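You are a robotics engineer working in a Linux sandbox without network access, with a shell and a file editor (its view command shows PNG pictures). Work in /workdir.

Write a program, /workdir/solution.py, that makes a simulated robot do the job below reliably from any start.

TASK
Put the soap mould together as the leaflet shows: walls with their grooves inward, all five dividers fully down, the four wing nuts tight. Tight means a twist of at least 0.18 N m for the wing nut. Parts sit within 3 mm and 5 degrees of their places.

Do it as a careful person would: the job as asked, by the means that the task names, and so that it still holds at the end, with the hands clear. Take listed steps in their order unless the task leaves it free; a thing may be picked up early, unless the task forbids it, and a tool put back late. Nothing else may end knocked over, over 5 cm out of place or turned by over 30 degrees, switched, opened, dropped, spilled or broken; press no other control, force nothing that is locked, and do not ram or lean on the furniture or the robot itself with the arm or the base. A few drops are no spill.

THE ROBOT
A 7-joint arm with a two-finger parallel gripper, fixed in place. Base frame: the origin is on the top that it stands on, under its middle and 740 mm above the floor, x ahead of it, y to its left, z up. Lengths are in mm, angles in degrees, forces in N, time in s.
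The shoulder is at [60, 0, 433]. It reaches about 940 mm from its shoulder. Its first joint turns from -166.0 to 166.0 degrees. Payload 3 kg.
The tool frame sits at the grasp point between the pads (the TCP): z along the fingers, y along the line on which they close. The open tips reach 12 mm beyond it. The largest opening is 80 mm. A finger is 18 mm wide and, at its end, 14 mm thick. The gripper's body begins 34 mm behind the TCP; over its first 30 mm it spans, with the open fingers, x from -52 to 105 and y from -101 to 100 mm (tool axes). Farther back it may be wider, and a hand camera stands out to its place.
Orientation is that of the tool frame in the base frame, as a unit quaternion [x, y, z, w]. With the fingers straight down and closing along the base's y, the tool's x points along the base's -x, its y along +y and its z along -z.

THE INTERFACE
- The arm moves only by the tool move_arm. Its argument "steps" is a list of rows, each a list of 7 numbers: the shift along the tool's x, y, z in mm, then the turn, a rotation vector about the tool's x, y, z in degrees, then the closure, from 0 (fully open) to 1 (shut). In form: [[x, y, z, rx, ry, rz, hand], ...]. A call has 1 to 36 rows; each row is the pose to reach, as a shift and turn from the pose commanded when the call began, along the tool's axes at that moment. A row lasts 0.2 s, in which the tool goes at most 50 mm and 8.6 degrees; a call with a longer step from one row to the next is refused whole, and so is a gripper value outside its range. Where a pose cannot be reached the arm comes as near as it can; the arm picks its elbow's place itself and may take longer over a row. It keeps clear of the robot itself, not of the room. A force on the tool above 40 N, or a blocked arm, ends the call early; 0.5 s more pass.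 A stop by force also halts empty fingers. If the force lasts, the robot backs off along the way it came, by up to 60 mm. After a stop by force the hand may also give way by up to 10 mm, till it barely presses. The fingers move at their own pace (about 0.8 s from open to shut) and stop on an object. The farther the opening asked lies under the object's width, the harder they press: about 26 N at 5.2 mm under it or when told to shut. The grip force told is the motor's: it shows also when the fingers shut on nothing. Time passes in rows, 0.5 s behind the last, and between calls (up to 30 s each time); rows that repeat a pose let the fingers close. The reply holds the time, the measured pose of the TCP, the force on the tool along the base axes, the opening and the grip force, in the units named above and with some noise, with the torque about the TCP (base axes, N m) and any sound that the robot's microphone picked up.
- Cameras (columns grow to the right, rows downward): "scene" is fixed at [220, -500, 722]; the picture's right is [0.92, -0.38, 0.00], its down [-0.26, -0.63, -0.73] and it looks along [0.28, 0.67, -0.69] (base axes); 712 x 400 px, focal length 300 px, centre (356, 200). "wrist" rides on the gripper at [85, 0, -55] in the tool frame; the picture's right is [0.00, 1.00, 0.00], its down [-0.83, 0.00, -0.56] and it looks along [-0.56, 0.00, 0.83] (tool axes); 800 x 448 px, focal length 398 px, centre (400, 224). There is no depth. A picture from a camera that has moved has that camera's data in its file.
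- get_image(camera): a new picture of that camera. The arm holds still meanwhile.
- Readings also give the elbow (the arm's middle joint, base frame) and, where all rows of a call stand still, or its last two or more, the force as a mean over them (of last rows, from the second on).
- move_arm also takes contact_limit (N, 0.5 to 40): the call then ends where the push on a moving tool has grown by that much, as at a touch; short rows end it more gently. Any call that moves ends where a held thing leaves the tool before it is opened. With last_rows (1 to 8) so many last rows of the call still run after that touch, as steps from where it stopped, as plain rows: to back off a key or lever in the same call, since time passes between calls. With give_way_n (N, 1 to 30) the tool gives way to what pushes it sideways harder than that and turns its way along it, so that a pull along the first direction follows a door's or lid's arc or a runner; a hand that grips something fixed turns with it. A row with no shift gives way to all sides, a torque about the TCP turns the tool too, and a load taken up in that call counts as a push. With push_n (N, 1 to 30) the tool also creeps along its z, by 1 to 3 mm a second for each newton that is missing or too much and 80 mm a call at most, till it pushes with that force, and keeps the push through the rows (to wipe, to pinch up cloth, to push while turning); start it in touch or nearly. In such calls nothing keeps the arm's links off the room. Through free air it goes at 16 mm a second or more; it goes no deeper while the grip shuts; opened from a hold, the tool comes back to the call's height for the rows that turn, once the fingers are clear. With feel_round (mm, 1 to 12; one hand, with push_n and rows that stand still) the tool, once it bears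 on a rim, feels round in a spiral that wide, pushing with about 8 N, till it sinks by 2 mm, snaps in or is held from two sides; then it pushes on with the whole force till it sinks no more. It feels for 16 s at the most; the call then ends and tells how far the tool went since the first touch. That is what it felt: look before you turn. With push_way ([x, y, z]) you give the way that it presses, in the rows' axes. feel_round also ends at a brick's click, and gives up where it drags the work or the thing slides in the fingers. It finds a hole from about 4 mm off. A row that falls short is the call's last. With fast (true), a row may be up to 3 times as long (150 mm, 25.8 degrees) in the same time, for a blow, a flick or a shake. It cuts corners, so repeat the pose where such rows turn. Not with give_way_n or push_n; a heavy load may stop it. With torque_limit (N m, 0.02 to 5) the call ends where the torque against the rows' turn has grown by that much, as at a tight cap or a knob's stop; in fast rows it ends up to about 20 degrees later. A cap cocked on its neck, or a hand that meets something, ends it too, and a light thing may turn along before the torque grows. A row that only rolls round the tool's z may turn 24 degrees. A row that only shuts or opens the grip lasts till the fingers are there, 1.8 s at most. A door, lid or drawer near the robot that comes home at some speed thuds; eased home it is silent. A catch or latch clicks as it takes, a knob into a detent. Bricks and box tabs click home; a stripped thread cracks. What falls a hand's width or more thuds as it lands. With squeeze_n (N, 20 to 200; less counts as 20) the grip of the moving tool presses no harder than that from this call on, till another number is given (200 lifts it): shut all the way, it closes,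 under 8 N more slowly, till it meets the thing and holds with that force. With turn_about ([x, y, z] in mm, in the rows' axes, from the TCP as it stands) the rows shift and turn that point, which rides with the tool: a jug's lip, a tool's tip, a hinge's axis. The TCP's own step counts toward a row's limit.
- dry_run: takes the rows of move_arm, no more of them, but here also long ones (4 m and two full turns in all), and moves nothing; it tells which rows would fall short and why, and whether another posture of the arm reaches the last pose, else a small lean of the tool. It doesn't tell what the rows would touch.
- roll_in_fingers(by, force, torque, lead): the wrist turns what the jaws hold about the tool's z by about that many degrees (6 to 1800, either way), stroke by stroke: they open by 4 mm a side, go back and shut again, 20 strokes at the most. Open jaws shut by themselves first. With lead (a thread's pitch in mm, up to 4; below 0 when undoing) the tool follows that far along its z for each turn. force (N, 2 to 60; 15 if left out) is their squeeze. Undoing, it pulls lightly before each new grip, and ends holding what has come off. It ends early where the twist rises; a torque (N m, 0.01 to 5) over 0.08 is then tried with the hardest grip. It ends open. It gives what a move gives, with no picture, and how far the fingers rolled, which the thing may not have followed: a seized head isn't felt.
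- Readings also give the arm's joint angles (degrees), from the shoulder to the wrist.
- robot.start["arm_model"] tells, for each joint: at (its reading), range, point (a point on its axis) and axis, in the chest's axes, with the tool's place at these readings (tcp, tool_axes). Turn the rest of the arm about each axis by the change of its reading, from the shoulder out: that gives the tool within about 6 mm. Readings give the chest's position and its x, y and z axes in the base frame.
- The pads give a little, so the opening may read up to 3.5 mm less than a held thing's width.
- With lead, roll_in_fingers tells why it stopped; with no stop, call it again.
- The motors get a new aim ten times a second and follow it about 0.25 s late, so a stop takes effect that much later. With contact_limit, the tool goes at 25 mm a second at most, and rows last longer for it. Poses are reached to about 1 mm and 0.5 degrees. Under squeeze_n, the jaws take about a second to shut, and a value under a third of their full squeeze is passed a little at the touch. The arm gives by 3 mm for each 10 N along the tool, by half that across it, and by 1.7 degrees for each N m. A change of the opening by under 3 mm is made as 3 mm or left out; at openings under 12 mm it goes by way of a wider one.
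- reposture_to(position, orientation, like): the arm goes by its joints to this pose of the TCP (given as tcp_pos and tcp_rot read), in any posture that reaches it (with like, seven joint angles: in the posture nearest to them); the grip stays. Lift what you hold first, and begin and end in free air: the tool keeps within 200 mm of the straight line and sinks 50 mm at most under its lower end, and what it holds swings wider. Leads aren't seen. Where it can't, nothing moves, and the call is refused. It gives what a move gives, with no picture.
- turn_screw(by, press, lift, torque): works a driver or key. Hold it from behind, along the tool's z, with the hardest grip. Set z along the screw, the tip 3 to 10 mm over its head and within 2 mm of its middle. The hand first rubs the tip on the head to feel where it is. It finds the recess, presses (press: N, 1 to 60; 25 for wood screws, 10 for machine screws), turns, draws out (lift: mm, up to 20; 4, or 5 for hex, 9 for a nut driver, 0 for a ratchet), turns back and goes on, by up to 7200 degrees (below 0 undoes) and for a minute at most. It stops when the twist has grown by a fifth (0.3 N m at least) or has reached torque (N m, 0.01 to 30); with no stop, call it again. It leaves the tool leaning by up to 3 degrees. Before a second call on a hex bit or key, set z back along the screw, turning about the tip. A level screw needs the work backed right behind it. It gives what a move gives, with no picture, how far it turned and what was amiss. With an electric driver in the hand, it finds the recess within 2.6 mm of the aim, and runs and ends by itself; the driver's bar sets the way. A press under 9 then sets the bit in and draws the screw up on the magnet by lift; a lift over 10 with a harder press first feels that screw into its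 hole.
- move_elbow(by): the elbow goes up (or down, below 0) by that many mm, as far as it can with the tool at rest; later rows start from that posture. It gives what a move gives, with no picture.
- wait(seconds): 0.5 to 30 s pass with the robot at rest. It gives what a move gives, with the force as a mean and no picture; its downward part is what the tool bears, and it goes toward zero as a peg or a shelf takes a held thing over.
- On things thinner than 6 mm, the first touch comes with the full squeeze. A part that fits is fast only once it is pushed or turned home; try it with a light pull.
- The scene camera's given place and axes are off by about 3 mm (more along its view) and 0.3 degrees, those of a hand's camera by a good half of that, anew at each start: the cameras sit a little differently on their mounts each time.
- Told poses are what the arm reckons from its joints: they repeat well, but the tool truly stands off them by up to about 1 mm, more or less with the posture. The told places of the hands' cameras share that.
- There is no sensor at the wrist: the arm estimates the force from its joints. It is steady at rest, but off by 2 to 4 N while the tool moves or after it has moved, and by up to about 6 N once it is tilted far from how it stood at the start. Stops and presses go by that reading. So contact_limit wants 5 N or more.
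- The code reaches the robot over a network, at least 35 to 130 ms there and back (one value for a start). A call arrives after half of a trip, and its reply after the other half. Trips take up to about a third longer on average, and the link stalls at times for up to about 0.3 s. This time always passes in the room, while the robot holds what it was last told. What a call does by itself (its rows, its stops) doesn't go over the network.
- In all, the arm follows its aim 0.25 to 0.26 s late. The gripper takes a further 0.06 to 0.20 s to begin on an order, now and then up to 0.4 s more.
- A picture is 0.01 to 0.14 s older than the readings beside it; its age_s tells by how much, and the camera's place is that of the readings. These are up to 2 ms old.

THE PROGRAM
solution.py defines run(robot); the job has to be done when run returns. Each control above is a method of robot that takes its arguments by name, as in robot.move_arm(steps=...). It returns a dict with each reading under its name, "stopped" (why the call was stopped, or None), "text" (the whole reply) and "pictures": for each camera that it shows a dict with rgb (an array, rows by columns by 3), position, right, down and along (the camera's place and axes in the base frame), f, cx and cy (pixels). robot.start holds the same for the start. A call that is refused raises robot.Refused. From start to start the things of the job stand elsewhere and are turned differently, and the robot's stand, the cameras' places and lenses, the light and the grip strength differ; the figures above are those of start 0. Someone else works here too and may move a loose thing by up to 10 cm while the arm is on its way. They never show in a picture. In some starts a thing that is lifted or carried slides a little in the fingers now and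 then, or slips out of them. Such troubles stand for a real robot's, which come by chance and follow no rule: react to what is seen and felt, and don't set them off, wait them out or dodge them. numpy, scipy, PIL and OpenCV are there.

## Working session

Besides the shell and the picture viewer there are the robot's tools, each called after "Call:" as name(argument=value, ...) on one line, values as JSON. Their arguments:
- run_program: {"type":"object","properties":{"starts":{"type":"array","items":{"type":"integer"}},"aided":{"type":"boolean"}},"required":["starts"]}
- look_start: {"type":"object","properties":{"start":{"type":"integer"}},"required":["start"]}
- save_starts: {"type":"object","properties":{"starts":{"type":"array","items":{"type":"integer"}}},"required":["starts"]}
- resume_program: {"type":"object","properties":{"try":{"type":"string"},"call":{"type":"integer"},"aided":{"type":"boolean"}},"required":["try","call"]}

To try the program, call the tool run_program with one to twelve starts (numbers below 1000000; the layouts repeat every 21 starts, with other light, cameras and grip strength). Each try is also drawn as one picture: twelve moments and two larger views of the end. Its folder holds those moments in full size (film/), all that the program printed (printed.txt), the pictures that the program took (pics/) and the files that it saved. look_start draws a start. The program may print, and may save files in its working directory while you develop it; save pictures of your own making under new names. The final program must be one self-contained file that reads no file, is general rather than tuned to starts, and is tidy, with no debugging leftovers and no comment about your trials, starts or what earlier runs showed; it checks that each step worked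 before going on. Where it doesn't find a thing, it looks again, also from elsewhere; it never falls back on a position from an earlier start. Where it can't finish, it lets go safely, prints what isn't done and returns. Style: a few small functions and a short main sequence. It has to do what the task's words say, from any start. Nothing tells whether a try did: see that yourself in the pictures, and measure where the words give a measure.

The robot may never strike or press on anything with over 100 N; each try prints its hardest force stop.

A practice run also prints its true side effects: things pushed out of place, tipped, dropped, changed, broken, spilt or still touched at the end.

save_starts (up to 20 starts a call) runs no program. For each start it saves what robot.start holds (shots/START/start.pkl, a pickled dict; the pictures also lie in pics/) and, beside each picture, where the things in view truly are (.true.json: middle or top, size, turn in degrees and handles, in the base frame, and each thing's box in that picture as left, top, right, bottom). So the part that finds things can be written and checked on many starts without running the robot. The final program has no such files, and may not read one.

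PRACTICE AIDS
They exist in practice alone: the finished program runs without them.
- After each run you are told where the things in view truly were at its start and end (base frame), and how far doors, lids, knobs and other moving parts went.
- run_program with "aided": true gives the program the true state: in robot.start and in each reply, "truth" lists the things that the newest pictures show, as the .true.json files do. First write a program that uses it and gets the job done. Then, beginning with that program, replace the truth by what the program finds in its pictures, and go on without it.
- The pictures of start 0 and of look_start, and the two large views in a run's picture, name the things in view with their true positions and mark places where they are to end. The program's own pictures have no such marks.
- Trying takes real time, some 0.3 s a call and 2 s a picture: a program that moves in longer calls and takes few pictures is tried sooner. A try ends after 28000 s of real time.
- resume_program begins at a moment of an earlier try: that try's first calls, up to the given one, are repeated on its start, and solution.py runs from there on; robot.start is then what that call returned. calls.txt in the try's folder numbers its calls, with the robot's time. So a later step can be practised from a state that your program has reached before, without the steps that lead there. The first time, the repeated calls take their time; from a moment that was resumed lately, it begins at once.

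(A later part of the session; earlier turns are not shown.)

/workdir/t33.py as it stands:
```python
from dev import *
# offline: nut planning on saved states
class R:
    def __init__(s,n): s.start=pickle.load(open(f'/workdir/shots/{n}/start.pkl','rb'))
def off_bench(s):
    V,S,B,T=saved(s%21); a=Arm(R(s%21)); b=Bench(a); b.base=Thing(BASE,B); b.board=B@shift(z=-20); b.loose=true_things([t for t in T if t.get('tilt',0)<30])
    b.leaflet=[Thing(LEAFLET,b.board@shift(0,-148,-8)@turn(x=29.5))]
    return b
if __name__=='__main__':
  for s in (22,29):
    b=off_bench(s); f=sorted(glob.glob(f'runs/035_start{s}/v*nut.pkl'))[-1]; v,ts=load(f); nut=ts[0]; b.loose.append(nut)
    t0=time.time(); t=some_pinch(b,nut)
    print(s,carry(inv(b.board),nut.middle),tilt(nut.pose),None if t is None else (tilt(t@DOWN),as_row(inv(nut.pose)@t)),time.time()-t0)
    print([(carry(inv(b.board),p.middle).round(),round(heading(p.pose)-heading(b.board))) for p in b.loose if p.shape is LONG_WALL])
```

```bash
cd /workdir; cat dev.py; cat t54.py; cat t44.py | head -70
```

```text
import pickle,sys,time,json,glob,os,importlib
import numpy as np,cv2
np.set_printoptions(precision=2,suppress=True,linewidth=170)
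src=''.join(open(f).read() for f in sorted(glob.glob('/workdir/src/*.py')))
if not os.path.exists('/workdir/mould.py') or open('/workdir/mould.py').read()!=src: open('/workdir/mould.py','w').write(src)
sys.path.insert(0,'/workdir')
import mould as M
from mould import *
def overlay(view,things,sc=2,crop=None,others=()):
    im=cv2.resize(view.rgb.astype(np.uint8)[...,::-1],None,fx=sc,fy=sc,interpolation=cv2.INTER_CUBIC)
    allpx=[]
    for t in things:
        pts,px,nm=view.edges(t,[o for o in list(things)+list(others) if o is not t])
        allpx.append(px)
        for p in px: cv2.circle(im,tuple(((p+.5)*sc*8-4).round().astype(int)),6,(0,255,0),-1,cv2.LINE_AA,3)
    if crop:
        c=(np.vstack(allpx).mean(0)*sc).astype(int) if len(np.vstack(allpx)) else np.array([400,224])*sc
        im=cv2.getRectSubPix(im,(crop,crop),(float(c[0]),float(c[1])))
    return im
def sheet(ims,cols,name='/workdir/pics/a.png'):
    h=max(i.shape[0] for i in ims); w=max(i.shape[1] for i in ims)
    out=np.zeros((h*((len(ims)+cols-1)//cols),w*cols,3),np.uint8)
    for k,i in enumerate(ims): out[(k//cols)*h:(k//cols)*h+i.shape[0],(k%cols)*w:(k%cols)*w+i.shape[1]]=i
    cv2.imwrite(name,out)
MOUNT0=shift(85,0,-55.3)@turn(y=-34.2)@turn(z=90)
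def mkview(r,mount=MOUNT0):
    p=r['pictures']['wrist']; tool=camera_pose(p)@inv(MOUNT0); tool[:3,3]=r['tcp_pos']
    return View(p,tool,mount,r['opening'])
def bundle(views,things,slacks,reaches=(8,6,4,3,2,2,1.5,1.5),vs=(0.3,0.3,0.3,.03,.03,.03),ms=(3,3,3,.3,.3,.3),others=()):
    n=6*(1+len(things)+len(views))
    sig=np.r_[ms,np.ravel(slacks),np.tile(vs,len(views))]+1e-4; total=np.zeros(n)
    for reach in reaches:
        A=np.diag(1/sig**2); b=-total/sig**2; res=[]
        for i,v in enumerate(views):
            for j,t in enumerate(things):
                pts,nm,off,w=observe(v,t,[o for o in list(things)+list(others) if o is not t],reach)
                if not len(pts): continue
                J=np.zeros((len(pts),n))
                J[:,:6]=-slopes(v,v.camera,carry(inv(v.camera)@t.pose,pts),nm)
                J[:,6+6*j:12+6*j]=slopes(v,t.pose,pts,nm)
                k=6*(1+len(things)+i)
                J[:,k:k+6]=-slopes(v,v.tool,carry(inv(v.tool)@t.pose,pts),nm)
                A+=J.T@(J*w[:,None]); b+=J.T@(w*off); res.append((w*off**2).sum()/w.sum() if w.sum()>0 else 0)
        d=np.linalg.solve(A,b); total+=d
        m=views[0].mount@twist(d[:6])
        for j,t in enumerate(things): t.pose=t.pose@twist(d[6+6*j:12+6*j])
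        for i,v in enumerate(views):
            k=6*(1+len(things)+i); v.mount=m; v.tool=v.tool@twist(d[k:k+6])
    return total.reshape(-1,6),np.sqrt(np.diag(inv(A))).reshape(-1,6),np.sqrt(np.mean(res))
def truth_frame(s):
    T=[t for c in ('scene','wrist') for t in json.load(open(f'/workdir/shots/{s}/pics/000_{c}.true.json'))['things']]
    return frame_from(T),T
def frame_from(ts):
    ts=list({(t['name'],tuple(t['centre'])):t for t in ts}.values())
    ld=[t for t in ts if t['name']=='long divider']; cd=[t for t in ts if t['name']=='cross divider']
    yaw=(ld[0]['yaw']+90) if ld else (cd[0]['yaw']+180)
    R=turn(z=yaw)[:2,:2]
    b=[t for t in ts if t['name']=='mould base']
    if b: o=np.array(b[0]['centre'][:2])
    elif len(ld)==2: o=np.mean([t['centre'][:2] for t in ld],0)-R@[195.5,30]
    else: o=np.mean([t['centre'][:2] for t in cd],0)-R@[-255,61]
    return shift(*o,28)@turn(z=yaw)
def pack(v): return dict(jpg=cv2.imencode('.png',v.rgb.astype(np.uint8),[cv2.IMWRITE_PNG_COMPRESSION,1])[1],f=v.focal,cx=v.centre[0]+.5,cy=v.centre[1]+.5,tool=v.tool,mount=v.mount,opening=v.opening)
def unpack(d): return View({**d,'rgb':cv2.imdecode(d['jpg'],1)} if 'jpg' in d else d,d['tool'],d['mount'],d['opening'])
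def saved(s):
    D=pickle.load(open(f'/workdir/runs/0{13 if s<11 else 14}_start{s}/survey.pkl','rb'))
    return [unpack(v) for v in D['views']],unpack(D['scene']),shift(z=2)@D['B'],D['truth']
SH={'long wall':LONG_WALL,'end wall':END_WALL,'long divider':LONG_DIVIDER,'cross divider':CROSS_DIVIDER}
def true_things(T):
    return [Thing(SH[t['name']],shift(*t['centre'])@turn(z=t['yaw'])@shift(*-SH[t['name']].middle)) for t in T if t['name'] in SH]
NLOG=[0]
def log(*a,view=None,things=()):
    open('log.txt','a').write(('[%d] '%(NLOG[0]+1) if view is not None else '')+' '.join(('%.2f'%x if isinstance(x,float) else str(x)[:(16 if 'force on the tool changed' in str(x) else 300)]) for x in a)+'\n')
    if view is not None:
        NLOG[0]+=1
        pickle.dump((pack(view),[([k for k,v in vars(M).items() if v is t.shape][0],t.pose) for t in things]),open('v%03d_%s.pkl'%(NLOG[0],a[0]),'wb'))
M.log=log
def load(path):
    d,ts=pickle.load(open(path,'rb')); return unpack(d),[Thing(getattr(M,n),p) for n,p in ts]
def aided_bench(robot,s):
    a=Arm(robot); V,S,B,T=saved(s%21); b=Bench(a); b.base=Thing(BASE,B); b.loose=true_things([t for t in T if t.get('tilt',0)<30])
    b.leaflet=[Thing(LEAFLET,B@shift(0,-148,-28)@turn(x=29.5))]
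    a.line(lifted(a.pose,400)); views=[]
    for x,y,yw,lean in ((150,60,0,20),(60,60,180,15),(20,60,90,0),(-60,60,-60,10)):
        a.travel(a.facing(carry(B,(x,y,0)),290,heading(B)+yw,lean)); views.append(a.look())
    a.mount=calibrate(views,[b.base],[(5,5,.3,.05,.05,2)]); print('mount',as_row(inv(a.told_mount)@a.mount))
    return b,T
class Resumed:
    def __init__(s,robot,n):
        s.r=robot; st=pickle.load(open(f'/workdir/shots/{n%21}/start.pkl','rb'))
        s.start={**robot.start,**{k:st[k] for k in ('arm_model','chest position','chest axes')},'pictures':robot.get_image(camera='wrist')['pictures']}
    def __getattr__(s,n): return getattr(s.r,n)
def layout(robot):
    return int(np.argmin([norm(np.array(pickle.load(open(f'/workdir/shots/{n}/start.pkl','rb'))['tcp_pos'])-robot.start['tcp_pos']) for n in range(21)]))
class Enough(Exception): pass
def cap_surveys(n):
    s0=M.survey; left=[n]
    def survey(b):
        left[0]-=1
        if left[0]<0: raise Enough()
        s0(b)
    M.survey=survey
from t45 import *
from t44 import chain
def real(run,i,k,n):
    b,kind,part=case(int(run.split('start')[1]),k,0,0,0,0,0)
    return b
C=[(2,0,400,110,75.7,95,0),(2,0,383,114,90,90,0),(2,0,383,114,90,-90,0),(1,1,-204,-16,0,113,8),(1,1,-204,-16,0,-113,8),(4,1,-234,-51,0,90,20),(4,1,-255,-4,0,-48,8)]
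for c in C:
    b,kind,part=case(*c)
    print(c,kind.name,part.middle,part.pose[:3,2]@b.board[:3,:3]*10,flush=True); chain(b,kind,part)
    if part in b.loose:
        flat=abs(part.pose[2,1])>.9; t0=time.time()
        print('   sweep',next(((carry(inv(part.pose),t[:3,3]),round(tilt(t@DOWN)),w@b.board[:3,:3]) for t,w in sweeps(b,kind,part,flat) if all(can_go(b,shift(*w*s)@t,0,part) for s in (0,1,.33,.66))),None),'%.0fs'%(time.time()-t0))
from t45 import *
def chain(b,kind,part):
    for step in range(4):
        t0=time.time(); plan=plan_grasp(b,kind,part)
        if plan: print('   take',as_row(plan[0].grip)[:3],'lean %.0f'%tilt(plan[0].way(part)[2]@DOWN),'%.1fs'%(time.time()-t0)); return
        got=next(((t,o,h) for t,o,h in part_pinches(b,kind,part) if can_go(b,t,o,part)),None)
        if got is None: print('   NO PINCH %.1fs'%(time.time()-t0)); return
        t,o,h=got; t1=time.time(); b.loose.remove(part); b.held=Held(kind.shape,inv(part.pose)@t); g0=b.held.grip; square_up(b.held,*h); b.arm.pose=t; b.arm.opening=o-12
        try: pose=resting_place(b,kind)
        except Trouble as e: print('   ',e,time.time()-t1); return
        old=part; part=Thing(kind.shape,pose); b.loose.append(part)
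        print('   pinch',*h,'open %.0f lean %.0f'%(o,tilt(t@DOWN)),'turn %.0f'%norm(as_row(inv(g0)@b.held.grip)[3:]),'%.1fs'%(t1-t0),'->',carry(inv(b.board),part.middle),pose[2,:3],'lean %.0f'%tilt(pose@b.held.grip@DOWN),'%.1fs'%(time.time()-t1),flush=True)
if __name__=='__main__':
  for c in CASES:
    b,kind,part=case(*c); print(c,kind.name,part.middle,flush=True); chain(b,kind,part)
```

```bash
cd /workdir; sed -n '78,135p' runs/049_start10/log.txt | grep -v "^speck\|close\|^found\|^follow\|^mount" | cut -c1-330; echo; sed -n '68,81p' runs/049_start0/log.txt | cut -c1-330; cat t45.py | head -40
```

```text
places end wall 599 4 [array([-198.,  -13.,   14.])]
fits [(0.67, 0.91, 107, -198.0, -13.0, 13.0), (0.67, 0.91, 107, -198.0, -13.0, 13.0), (0.67, 0.91, 107, -198.0, -13.0, 13.0), (0.67, 0.91, 107, -198.0, -13.0, 13.0)]
[31] fallen end wall 107 [-198.  -13.   13.]
hold 2 [-35.    0.   22.5] 57.00 17.39 [ -32.09    8.58   19.96  -14.35  112.64 -129.46]
[32] again 0.81 [ 0.27  0.31  0.09 -0.23 -0.08 -0.18]
touch 0.57 [-0.    0.34 -0.64 -0.31  0.04 -0.2 ]
pinched 44.40 42.20
[33] swung 0.36 [-0.19  0.36  0.68 -2.15 -0.29  2.69]
place [-60. 137.  66.] [-1.  0. -0.] 77.82
[34] swung 0.64 [ 0.09 -1.54  0.11 -4.88 -0.06  1.11]
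lowered [-0.28  0.07 -0.26 -0.32  0.19 -0.08] [1.1, -2.1, -1.1]
TROUBLE place the arm was stopped: stopped in row 9: the arm was blocked (forearm on something outside); the commanded pose is now the measured one 514.00 [457.2 237.6 236.6] 24.40
REPOSTURE [-120.    22.6  150.   140.5    7.8   87.9   32.3] [ 27.67 -19.15  -0.   139.97  15.36  90.18  23.47]
doubt end wall 0.87 0.66 90 [-60. 137.  66.]
places end wall 357 4 [array([-60., 138.,  66.])]
fits [(0.71, 0.9, 90, -60.0, 137.0, 66.0), (0.71, 0.9, 90, -60.0, 137.0, 66.0), (0.71, 0.9, 90, -60.0, 137.0, 66.0), (0.71, 0.9, 90, -60.0, 137.0, 66.0)]
[39] fallen end wall 90 [-60. 137.  66.]
hold 1 (-35, 0, 37) 20.00 0.21 [-39.8    0.02  37.   127.28   0.   127.27]
[40] again 0.73 [-0.79  0.29 -0.08  0.21  0.17  0.  ]
touch -3.69 [ 0.04 -0.35  3.69  0.04  0.08  0.32]
pinched 8.00 42.00
[41] swung 0.64 [ 0.69  0.02 -0.69 -0.04 -0.02  0.01]
place [-60. 137.  66.] [-1.  0. -0.] 0.23
lowered [ 0.16  0.07 -0.38  0.2  -0.14  0.11] [2.3, -0.6, 0.6]
TROUBLE place the arm was stopped: stopped in row 3: the force on the tool passed its limit at 146 N (the readings are from after the stop); the commanded pose is now the measured one 667.90 [439.6 209.7 153.3] 24.00

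[22] held 0.81 [-0.79  0.01  1.41 -0.04 -0.01  0.05] False
[23] mould 0.63 [ 0.12 -0.21 -0.15  0.04  0.07 -0.02]
down 0 stopped in row 1 [-0.01  0.24 -1.07 -0.   -0.12 -0.12] [-2.7, -2.4, 2.4]
[24] seated 0.79 [-0.03  0.06  1.04  0.06 -0.24  0.14] 1.32
hold 2 [-15.    0.   22.5] 57.00 25.00 [ -15.23    7.49   22.5   -30.1   110.03 -110.03]
[25] again 0.80 [ 0.12 -0.   -0.12  0.26  0.02  0.02]
touch -2.92 [ 1.28 -0.32  2.51 -0.06  0.04  0.15]
pinched 44.80 25.80
[26] swung 0.63 [-0.2   0.01 -0.   -0.08 -0.    0.1 ]
place [ 60. 137.  66.] [-1. -0.  0.] 59.47
[27] swung 0.61 [-0.    0.03  0.04  0.03  0.04 -0.02]
lowered [-0.84  0.22  0.26 -0.02 -0.09 -0.01] [-2.3, 0.2, 4.4]
TROUBLE place the arm was stopped: stopped in row 3: the force on the tool passed its limit at 77 N (the readings are from after the stop); the commanded pose is now the measured one 359.60 [560.3 -93.4 152.7] 23.80
follow 0.58 [ 499.78 -105.4    27.69    0.14    0.09    0.  ]
from dev import *
from t33 import off_bench
from collections import Counter
M.log=lambda *a,**k:None
np.set_printoptions(precision=0)
def racks(b): b.racks=[Thing(RACK,p.pose@shift(s*k.rack)) for k in KINDS for s in (-1,1) for p in b.loose if p.shape is k.shape and k.rack]
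def case(s,k,x,y,yaw,roll,ground):
    b=off_bench(s); racks(b); kind=KINDS[k]
    for kk in KINDS[:k]:
        b.loose=[p for p in b.loose if p.shape is not kk.shape]; b.seated+=[(kk.shape,q) for q in kk.seats]
    part=Thing(kind.shape,shift(z=-8)@b.board@shift(x,y)@turn(z=yaw)@resting(kind.shape,turn(x=roll),ground))
    b.seated+=[(kind.shape,q) for q in kind.seats[1:]]; b.loose=[p for p in b.loose if not overlap(p,part) and p.shape is not kind.shape]+[part]
    return b,kind,part
CASES=((2,0,400,110,75.7,95,0),(17,0,300,35,90,-90,8),(4,0,300,35,90,90,8),(4,1,-255,-58,0,90,20),(15,1,-255,-58,0,-90,20),(4,2,255,30,90,90,8),(15,2,195,30,90,-90,20),(4,3,-255,140,0,-90,8),(15,3,-255,40,0,90,20),(1,3,-255,40,0,40,8))
if __name__=='__main__':
  for c in CASES:
    b,kind,part=case(*c); C=Counter()
    for t,o,h in part_pinches(b,kind,part):
        if not b.arm.chain.may_reach(t): C['far']+=1; continue
        if b.room(t,o,part,(),2)<=1.5:
            hand=Thing(HAND,t); fs=[Thing(JAWS[side],t@shift(y=side*o/2)) for side in (-1,1)]
            if hand.bounds[0][2]-8<1.5: C['hand low']+=1; continue
            for nm,piece in (('hand',hand),('fing',fs[0]),('fing',fs[1])):
                hit=[th for th in [*b.things,*b.leaflet,*b.racks,PLINTH] if (piece is hand or th is not part) and near(piece,th,2) and distance(piece,th)<=1.5]
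                if hit: C[nm+'-'+([k for k,v in vars(M).items() if v is hit[0].shape]+['plinth'])[0]]+=1; break
            continue
        if not b.arm.reaches(t): C['no ik']+=1; continue
        if not b.arm.reaches(shift(z=115)@t): C['no ik above']+=1; continue
        if not b.admits(shift(z=115)@t,t): C['wrist']+=1; continue
        C['ok']+=1
        if C['ok']>10: break
    print(c,kind.name,part.middle,dict(C),flush=True)
```

View /workdir/runs/049_start10/film.png

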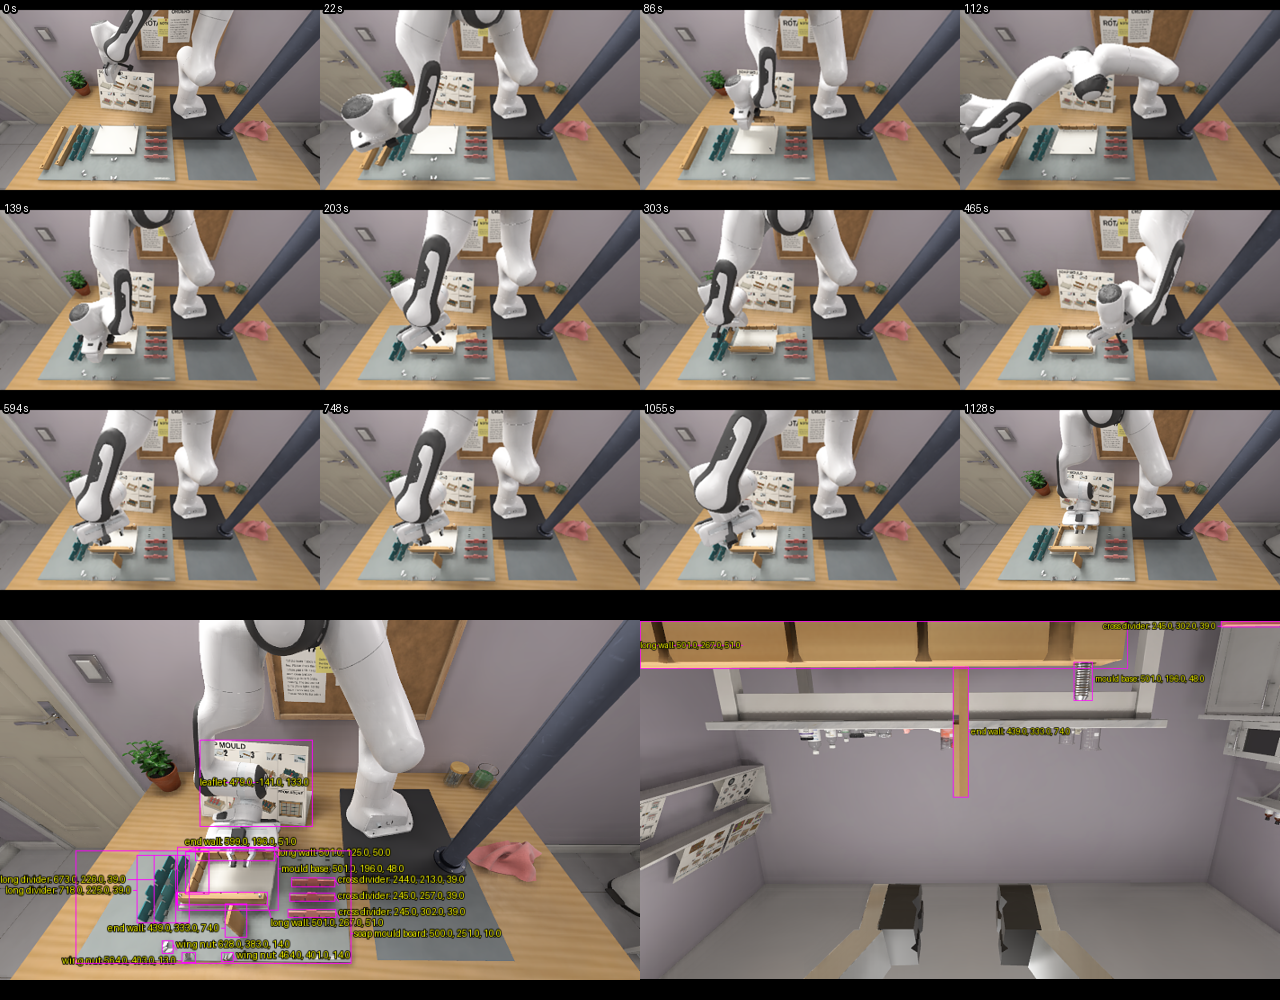

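```bash
cd /workdir; cp -r src src_049; grep -n "look_round\|on_end" src/*.py; cat src/d_find.py | sed -n '1,150p'
```

```text
src/e_bench.py:134:    def look_round(self, target, distance, count, but=None):
src/ee_survey.py:122:    close = [view for place in places for view in bench.look_round(place, 310, 5 - len(places))]
src/f_parts.py:21:def on_end(part):
src/f_parts.py:27:    if tilt(part.pose) > 52 and not on_end(part):
src/f_parts.py:29:    roll = 0 if on_end(part) or abs(part.pose[2, 1]) < 0.14 else np.sign(part.pose[2, 1])
src/f_parts.py:30:    may_tip = kind.shape is LONG_WALL and not (quick or on_end(part))
src/f_parts.py:47:        for grasp.slant in outward * np.array([0] if on_end(part) else [0, 30, 55, 75]):
src/f_parts.py:49:            above = shift(z=210 * on_end(part) + 30) @ way[0]
src/ff_fallen.py:66:    if tilt(part.pose) < 25 or on_end(part):
src/ff_fallen.py:178:                       key=lambda part: (not on_end(part), norm(part.middle - bench.base.middle)))
src/g_nuts.py:12:    views = bench.look_round(nut.middle, 220, 3, nut)
src/h_main.py:49:    views = bench.look_round(bench.base.middle, 340, 2)


# ---------------------------------------------------------------- finding things

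def plan_views(views, centre, radius, height, cell, others=()):
    """A grid on a level round centre, and each view's colours there with where they are valid."""
    steps = np.arange(-radius, radius, cell)
    grid = np.stack([*np.meshgrid(centre[0] + steps, centre[1] + steps), np.full((len(steps),) * 2, height)], -1)
    maps = []
    for view in views:
        pixels = view.project(grid).clip(-50, 5000)
        valid = view.inside(pixels) & (view.sample(pixels, view.unhidden(others)) > 0.9)
        maps.append((view.sample(pixels, view.light) ** (1 / GAMMA), valid))
    return grid, maps


def edge_field(colours, faint=0.02):
    """Edges as complex numbers: the angle is twice the normal's, the size goes up to 1."""
    light = np.log(colours + 20)
    slope = (cv2.Sobel(light, -1, 1, 0) + 1j * cv2.Sobel(light, -1, 0, 1)) / 8
    return np.square(slope).sum(2) / (np.square(abs(slope)).sum(2) + 3 * faint ** 2)


def likeness(colours, hue):
    """How clearly colours have this hue (0 to 1); no hue means any colour."""
    if hue is None:
        return np.ones(colours.shape[:-1])
    chroma = colours @ np.exp(2j * np.pi * np.arange(3) / 3) / (colours.max(-1) + 10)
    return ((abs(chroma) - 0.15) / 0.1).clip(0, 1) * ((26 - abs(wrap(np.angle(chroma, deg=True) - hue))) / 8).clip(0, 1)


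def peaks(image, apart, count):
    """The places of the highest local peaks."""
    found = np.argwhere((image >= ndimage.maximum_filter(image, 2 * apart + 1)) & (image > 0.01))
    return sorted(map(tuple, found), key=lambda at: -image[at])[:count]


def outline_matches(shape, rest, hue, views, centre, radius, count, cell=2.0):
    """Poses, turned from rest about the vertical, at which the shape's top outline best matches the pictures."""
    points, tangents = carry(rest, shape.points), shape.tangents @ rest[:3, :3].T
    level = abs(tangents[:, 2]) < 0.1
    heights = points[level, 2].round()
    height = max(set(heights), key=lambda h: (heights == h).sum() + 2 * (h - heights.min()))
    top, middle = level & (abs(points[:, 2] - height) < 1), carry(rest, shape.middle)
    spots, normals = (points[top, :2] - middle[:2]) @ (1, 1j) / cell, tangents[top, :2] @ (1j, -1)
    half = fft.next_fast_len(int(radius / cell + abs(spots).max()))
    grid, maps = plan_views(views, centre, half * cell, height, cell)
    field = sum(edge_field(colours) * ndimage.maximum_filter(likeness(colours, hue), 3) * valid for colours, valid in maps)
    field = ndimage.gaussian_filter(field / (sum(valid for _, valid in maps) + 0.3), 0.8)
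    spectrum, best, yaws = fft.fft2(field.astype(np.complex64)), np.zeros(field.shape), np.zeros(field.shape)
    for yaw in range(0, 180, 2):
        spin, kernel = np.exp(1j * np.radians(yaw)), np.zeros(field.shape, np.complex64)
        at = np.round(spots * spin)
        np.add.at(kernel, (at.imag.astype(int), at.real.astype(int)), np.square(normals * spin) / len(at))
        score = fft.ifft2(spectrum * fft.fft2(kernel).conj()).real
        yaws[score > best], best = yaw, np.maximum(score, best)
    best[norm(grid[..., :2] - centre[:2], axis=2) > radius] = 0
    return [shift(*grid[at][:2]) @ turn(z=yaws[at]) @ shift(*-middle[:2]) @ rest for at in peaks(best, 3, count)]


def candidates(shape, rests, hue, views, centre, radius, count, others=(), slack=(5, 5, 4, 4, 4, 4), flips=(0,)):
    """Things of this shape that the pictures may show, each with its support, the likeliest first."""
    things = [Thing(shape, pose @ turn(z=flip)) for rest in rests
              for pose in outline_matches(shape, rest, hue, views, centre, radius, count) for flip in flips]
    return ranked(things, views, slack, others, (8, 6, 4, 3, 2, 2, 1.5))


def ranked(guesses, views, slack, others=(), reaches=(6, 4, 3, 2, 1.5, 1.5)):
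    """Fits each guess; returns them with their supports, the likeliest first."""
    return sorted([(guess, fit(guess, views, slack, others, reaches)) for guess in guesses], key=lambda pair: -pair[1])


def mean_clue(points, views, maps):
    """For each point the mean of the maps, over the pictures that show it."""
    total = count = 0
    for view, values in zip(views, maps):
        pixels = view.project(points).clip(-50, 5000)
        found = ndimage.map_coordinates(values, pixels.T[::-1], order=0)
        total, count = total + found, count + view.inside(pixels, 0)
    return total / (count + 0.5)


def covering_poses(shape, spots, views, maps):
    """Poses of the shape's middle near the spots at which it covers most of the maps: one for each roll, the best first."""
    random, size = np.random.default_rng(0), np.ptp(shape.corners, axis=0)
    rows = np.c_[random.choice(spots, 20000), random.uniform((0, -15, 0), (180, 15, 360), (20000, 3))]
    for spread in (8, 6, 4, 3, 2, 1.5, 1, 1):
        turns = Rotation.from_euler("ZYX", rows[:, 3:], degrees=True).as_matrix()
        rows[:, 2] = np.maximum(rows[:, 2], BOARD_TOP - ((shape.corners - shape.middle) @ turns[:, 2].T).min(0))
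        points, scores = rows[:, None, :3] + (shape.body - shape.middle) @ turns.transpose(0, 2, 1), 0
        for view, values in zip(views, maps):
            if view.inside(view.project(spots)).any():
                area = abs(np.einsum("nij,ni->nj", turns, unit(view.camera[:3, 3] - rows[:, :3]))) @ (1 / size)
                covered = view.sample(view.project(points).clip(-9, 5000), np.pad(values[1:-1, 1:-1], 1))
                scores = scores + area * covered.mean(1)
        order = np.argsort(-scores)
        groups = [order[rows[order, 5] % 360 // 24 == group][:10] for group in range(15)]
        best = sorted([(scores[group[0]], rows[group[0]]) for group in groups if len(group)], key=lambda pair: -pair[0])
        rows = np.repeat(rows[np.concatenate(groups)], 50, axis=0)
        rows += random.normal(size=rows.shape) * spread * (0.7, 0.7, 0.7, 0.5, 0.5, 1.5)
    return [shift(*row[:3]) @ turn(z=row[3]) @ turn(y=row[4]) @ turn(x=row[5]) for _, row in best]


def specks(views, centre, radius, height, others, count):
    """Places where the pictures show something small, with edges in all directions."""
    grid, maps = plan_views(views, centre, radius, height, 1.0, others)
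    total = 0
    for colours, valid in maps:
        field = edge_field(colours, 0.03) * valid
        total = total + (ndimage.gaussian_filter(abs(field), 6) - abs(ndimage.gaussian_filter(field, 6))) * valid
    score = ndimage.gaussian_filter(total / (sum(valid for _, valid in maps) + 0.3), 2)
    return [(grid[at], score[at]) for at in peaks(score, 12, count)]


def resting(shape, rotation, ground=BOARD_TOP):
    """The shape so turned, lying on the ground with its middle over the origin."""
    middle = carry(rotation, shape.middle)
    return shift(-middle[0], -middle[1], ground - carry(rotation, shape.corners)[:, 2].min()) @ rotation


NUT_RESTS = [turn(x=tilted) @ turn(z=rolled) for tilted, rolled in
             ((0, 0), (99, 0), (117, 0), (94, 17), (94, -17), (142, 0), (142, 31), (142, -31), (178, 0))]


def fit_nut(spot, views, others, grounds=(BOARD_TOP, 0)):
    """The nut near spot in the pose that suits the pictures best, and its support."""
    views = [view for view in views if view.clear(np.array([spot]), others)[0]]
    views = sorted(views, key=lambda view: norm(view.camera[:3, 3] - spot))[:4]
    if not views:
        return None, 0.0
    scales = [view.focal / norm(view.camera[:3, 3] - spot) for view in views]
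    steps = np.arange(-6, 6.1, 1.2)
    offsets = box(steps, steps, grounds)
    fields = [ndimage.gaussian_filter(edge_field(view.rgb, 0.03), 0.8 * scale) * scale for view, scale in zip(views, scales)]
    fields = [np.dstack([field.real, field.imag]).astype(np.float32) for field in fields]
    guesses = []
    for rest, yaw in itertools.product(NUT_RESTS, range(0, 360, 12)):
        pose, scores = shift(*spot[:2]) @ turn(z=yaw) @ resting(NUT, rest, 0), 0
        for view, field in zip(views, fields):
            points, _, normals = (values[::2] for values in view.edges(Thing(NUT, pose), bare=True))
            found = view.sample(view.project(carry(pose, points) + offsets[:, None]), field) @ (1, 1j)
            scores = scores + (found * np.square(normals @ (1, -1j))).real.mean(1)
        guesses += [(scores[at].max(), shift(*offsets[at][scores[at].argmax()]) @ pose)
                    for at in (offsets[:, 2] == ground for ground in grounds)]
    nuts = [Thing(NUT, pose) for _, pose in sorted(guesses, key=lambda guess: -guess[0])[:16]]
    reaches = np.maximum(np.mean(scales) * np.array([2.5, 2, 1.5, 1, 1, 0, 0]), 1.5)
    return ranked(nuts, views, (3, 3, 3, 15, 15, 15), others, reaches)[0]
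```

```bash
cd /workdir; cat src/b_vision.py
```

```text
# ---------------------------------------------------------------- pictures and edge fitting

GAMMA = 2.2


def camera_pose(picture):
    pose = shift(*picture["position"])
    axes = np.array([picture["right"], picture["down"], picture["along"]]).T
    pose[:3, :3] = Rotation.from_matrix(axes).as_matrix()
    return pose


class View:
    """One picture, with the pose of the tool and of the camera on it."""

    def __init__(self, picture, tool, mount, opening):
        self.rgb = picture["rgb"].astype(np.float32)
        self.light = cv2.GaussianBlur(self.rgb ** GAMMA, (0, 0), 0.7)
        self.focal, self.centre = picture["f"], np.array([picture["cx"], picture["cy"]]) - 0.5
        self.size = np.array(self.rgb.shape[1::-1])
        self.tool, self.mount, self.opening = tool, mount, opening

    @property
    def fingers(self):
        sides = () if self.opening is None else (-1, 1)
        return [Thing(FINGERS[side], self.tool @ shift(y=side * self.opening / 2)) for side in sides]

    @property
    def camera(self):
        return self.tool @ self.mount

    def project(self, points):
        local = carry(inv(self.camera), points)
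        depth = np.where(local[..., 2:] > 1, local[..., 2:], 1e-3)
        return self.focal * local[..., :2] / depth + self.centre

    def inside(self, pixels, margin=4):
        return ((pixels > margin) & (pixels < self.size - 1 - margin)).all(-1)

    @staticmethod
    def sample(pixels, image):
        flat = pixels.reshape(len(pixels), -1, 2).astype(np.float32)
        values = cv2.remap(image, flat, None, cv2.INTER_LINEAR, borderMode=cv2.BORDER_REPLICATE)
        return values.reshape(pixels.shape[:-1] + image.shape[2:])

    def unhidden(self, others=(), rim=11):
        """A mask of the picture that is 0 on the fingers and on the other things."""
        mask = np.ones(self.rgb.shape[:2], np.float32)
        for thing in [*self.fingers, *others]:
            for solid in thing.shape.solids:
                corners = self.project(carry(thing.pose, solid)).clip(-9999, 9999)
                cv2.fillConvexPoly(mask, cv2.convexHull(corners.astype(np.int32)), 0)
        return cv2.erode(mask, np.ones((rim, rim)))

    def clear(self, points, others, skin=-1.0):
        """For each point: is it in the picture, with no finger or other thing before it?"""
        seen = self.inside(self.project(points))
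        for other in others:
            if seen.any() and other.may_hide(points[seen], self.camera[:3, 3]):
                back = inv(other.pose)
                seen[seen] = ~other.shape.hides(carry(back, points[seen]), carry(back, self.camera[:3, 3]), skin)
        return seen

    def edges(self, thing, others=(), bare=False):
        """The thing's visible edge points: in its own frame, as pixels, and their normals in the picture."""
        eye = carry(inv(thing.pose), self.camera[:3, 3])
        points, tangents = thing.shape.outline(eye)
        placed = carry(thing.pose, points)
        pixels = self.project(placed)
        along = self.project(carry(thing.pose, points + tangents * 0.1)) - pixels
        seen = ~thing.shape.hides(points, eye) & (norm(np.cross(unit(points - eye), tangents), axis=1) > 0.2)
        if not bare:
            seen[seen] = self.clear(placed[seen], [f for f in self.fingers if f.shape is not thing.shape])
            seen[seen] = self.clear(placed[seen], [other for other in others if other is not thing], skin=0.4)
        along = unit(along[seen])
        return points[seen], pixels[seen], np.c_[-along[:, 1], along[:, 0]]

    def contrast(self, pixels, normals, reach):
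        """Offsets along the normals, how steeply the light changes there, and how clear a step that is (0 to 1)."""
        offsets = np.arange(-reach - 4, reach + 4.1, 0.5)
        tangents = np.c_[normals[:, 1], -normals[:, 0]]
        grid = (pixels[:, None, None] + offsets[None, :, None, None] * normals[:, None, None]
                + np.array([-1.5, 0, 1.5])[None, None, :, None] * tangents[:, None, None])
        light = self.sample(grid, self.light).mean(2)
        colours = light ** (1 / GAMMA)
        slope = colours[:, 2:] - colours[:, :-2]
        sharp = norm(slope[:, 6:-6] - (slope[:, :-12] + slope[:, 12:]) / 2, axis=2)
        step = np.minimum(norm(slope[:, 6:-6], axis=2), sharp)
        level = 1.5 + 0.025 * norm(colours[:, 7:-7], axis=2)
        return offsets[7:-7], norm(light[:, 8:-6] - light[:, 6:-8], axis=2), step ** 2 / (step ** 2 + level ** 2)

    def match(self, pixels, normals, reach):
        """For each edge point the likeliest step in the picture: its offset and its weight."""
        offsets, steep, quality = self.contrast(pixels, normals, reach + 0.5)
        peak = (steep[:, 1:-1] >= steep[:, :-2]) & (steep[:, 1:-1] > steep[:, 2:])
        worth = peak * quality[:, 1:-1] * np.exp(-(offsets[1:-1] / reach) ** 2)
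        rows, best = np.arange(len(pixels)), worth.argmax(1) + 1
        before, at, after = (steep[rows, best + k] for k in (-1, 0, 1))
        fine = (0.25 * (after - before) / np.maximum(2 * at - before - after, 1e-6)).clip(-0.25, 0.25)
        return offsets[best] + fine, quality[rows, best] * peak.any(1)


def slopes(view, pose, points, normals):
    """How far edge points move along their normals for small shifts and turns of their own frame."""
    relative = inv(view.camera) @ pose
    local = carry(relative, points)
    pull = np.c_[normals, -(normals * local[:, :2]).sum(1) / local[:, 2]] * view.focal / local[:, 2:]
    own = pull @ relative[:3, :3]
    return np.c_[own, np.radians(np.cross(points, own))]


def observe(view, thing, others, reach):
    """Edge points with their normals, the offsets to the picture's edges and robust weights."""
    points, pixels, normals = view.edges(thing, others)
    if not len(points):
        return points, normals, np.zeros(0), np.zeros(0)
    offsets, quality = view.match(pixels, normals, reach)
    return points, normals, offsets, quality / (1 + (offsets / (0.45 * reach)) ** 2)


def fit(thing, views, slack, others=(), reaches=(6, 4, 3, 2, 1.5, 1.5)):
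    """Moves the thing onto the pictures' edges; slack is the doubt in its six own coordinates."""
    first, stiffness = thing.pose, 1 / np.square(np.array(slack, float) + 1e-4)
    for reach in reaches:
        matrix, right = np.diag(stiffness), -stiffness * as_row(inv(first) @ thing.pose)
        for view in views:
            points, normals, offsets, weights = observe(view, thing, others, reach)
            rows = slopes(view, thing.pose, points, normals)
            matrix, right = matrix + rows.T @ (rows * weights[:, None]), right + rows.T @ (weights * offsets)
        thing.pose = thing.pose @ twist(np.linalg.solve(matrix, right))
    return support(thing, views, others)


def support(thing, views, others=(), reach=1.5):
    """The share of the thing's visible edges that the pictures bear out."""
    weights = np.concatenate([observe(view, thing, others, reach)[3] for view in views])
    return weights.sum() / (len(weights) + 10)


def calibrate(views, things, slacks, by_fingers=False, reaches=(10, 8, 6, 4, 3, 2, 2, 1.5, 1.5)):
    """Fits the things, the camera's mount and a small error of each view's pose together; returns the mount."""
    doubt = np.r_[3, 3, 3, 0.3, 0.3, 0.3, np.ravel(slacks), np.tile((0.3, 0.3, 0.3, 0.03, 0.03, 0.03), len(views))] + 1e-4
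    moved = np.zeros(len(doubt))
    for reach in reaches:
        matrix, right = np.diag(1 / doubt ** 2), -moved / doubt ** 2
        for i, view in enumerate(views, len(things) + 1):
            for j, thing in enumerate(things + view.fingers * by_fingers, 1):
                points, normals, offsets, weights = observe(view, thing, things, reach)
                rows = np.zeros((len(points), len(doubt) // 6, 6))
                movers = [(0, view.camera, -1)] + [(i, view.tool, -1), (j, thing.pose, 1)] * (thing in things)
                for k, frame, sign in movers:
                    rows[:, k] = sign * slopes(view, frame, carry(inv(frame) @ thing.pose, points), normals)
                rows = rows.reshape(len(points), len(doubt))
                matrix, right = matrix + rows.T @ (rows * weights[:, None]), right + rows.T @ (weights * offsets)
        change = np.linalg.solve(matrix, right)
        moved += change
        steps = [twist(row) for row in change.reshape(-1, 6)]
        for thing, step in zip(things, steps[1:]):
            thing.pose = thing.pose @ step
        for view, step in zip(views, steps[len(things) + 1:]):
            view.tool, view.mount = view.tool @ step, view.mount @ steps[0]
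    return views[0].mount
```

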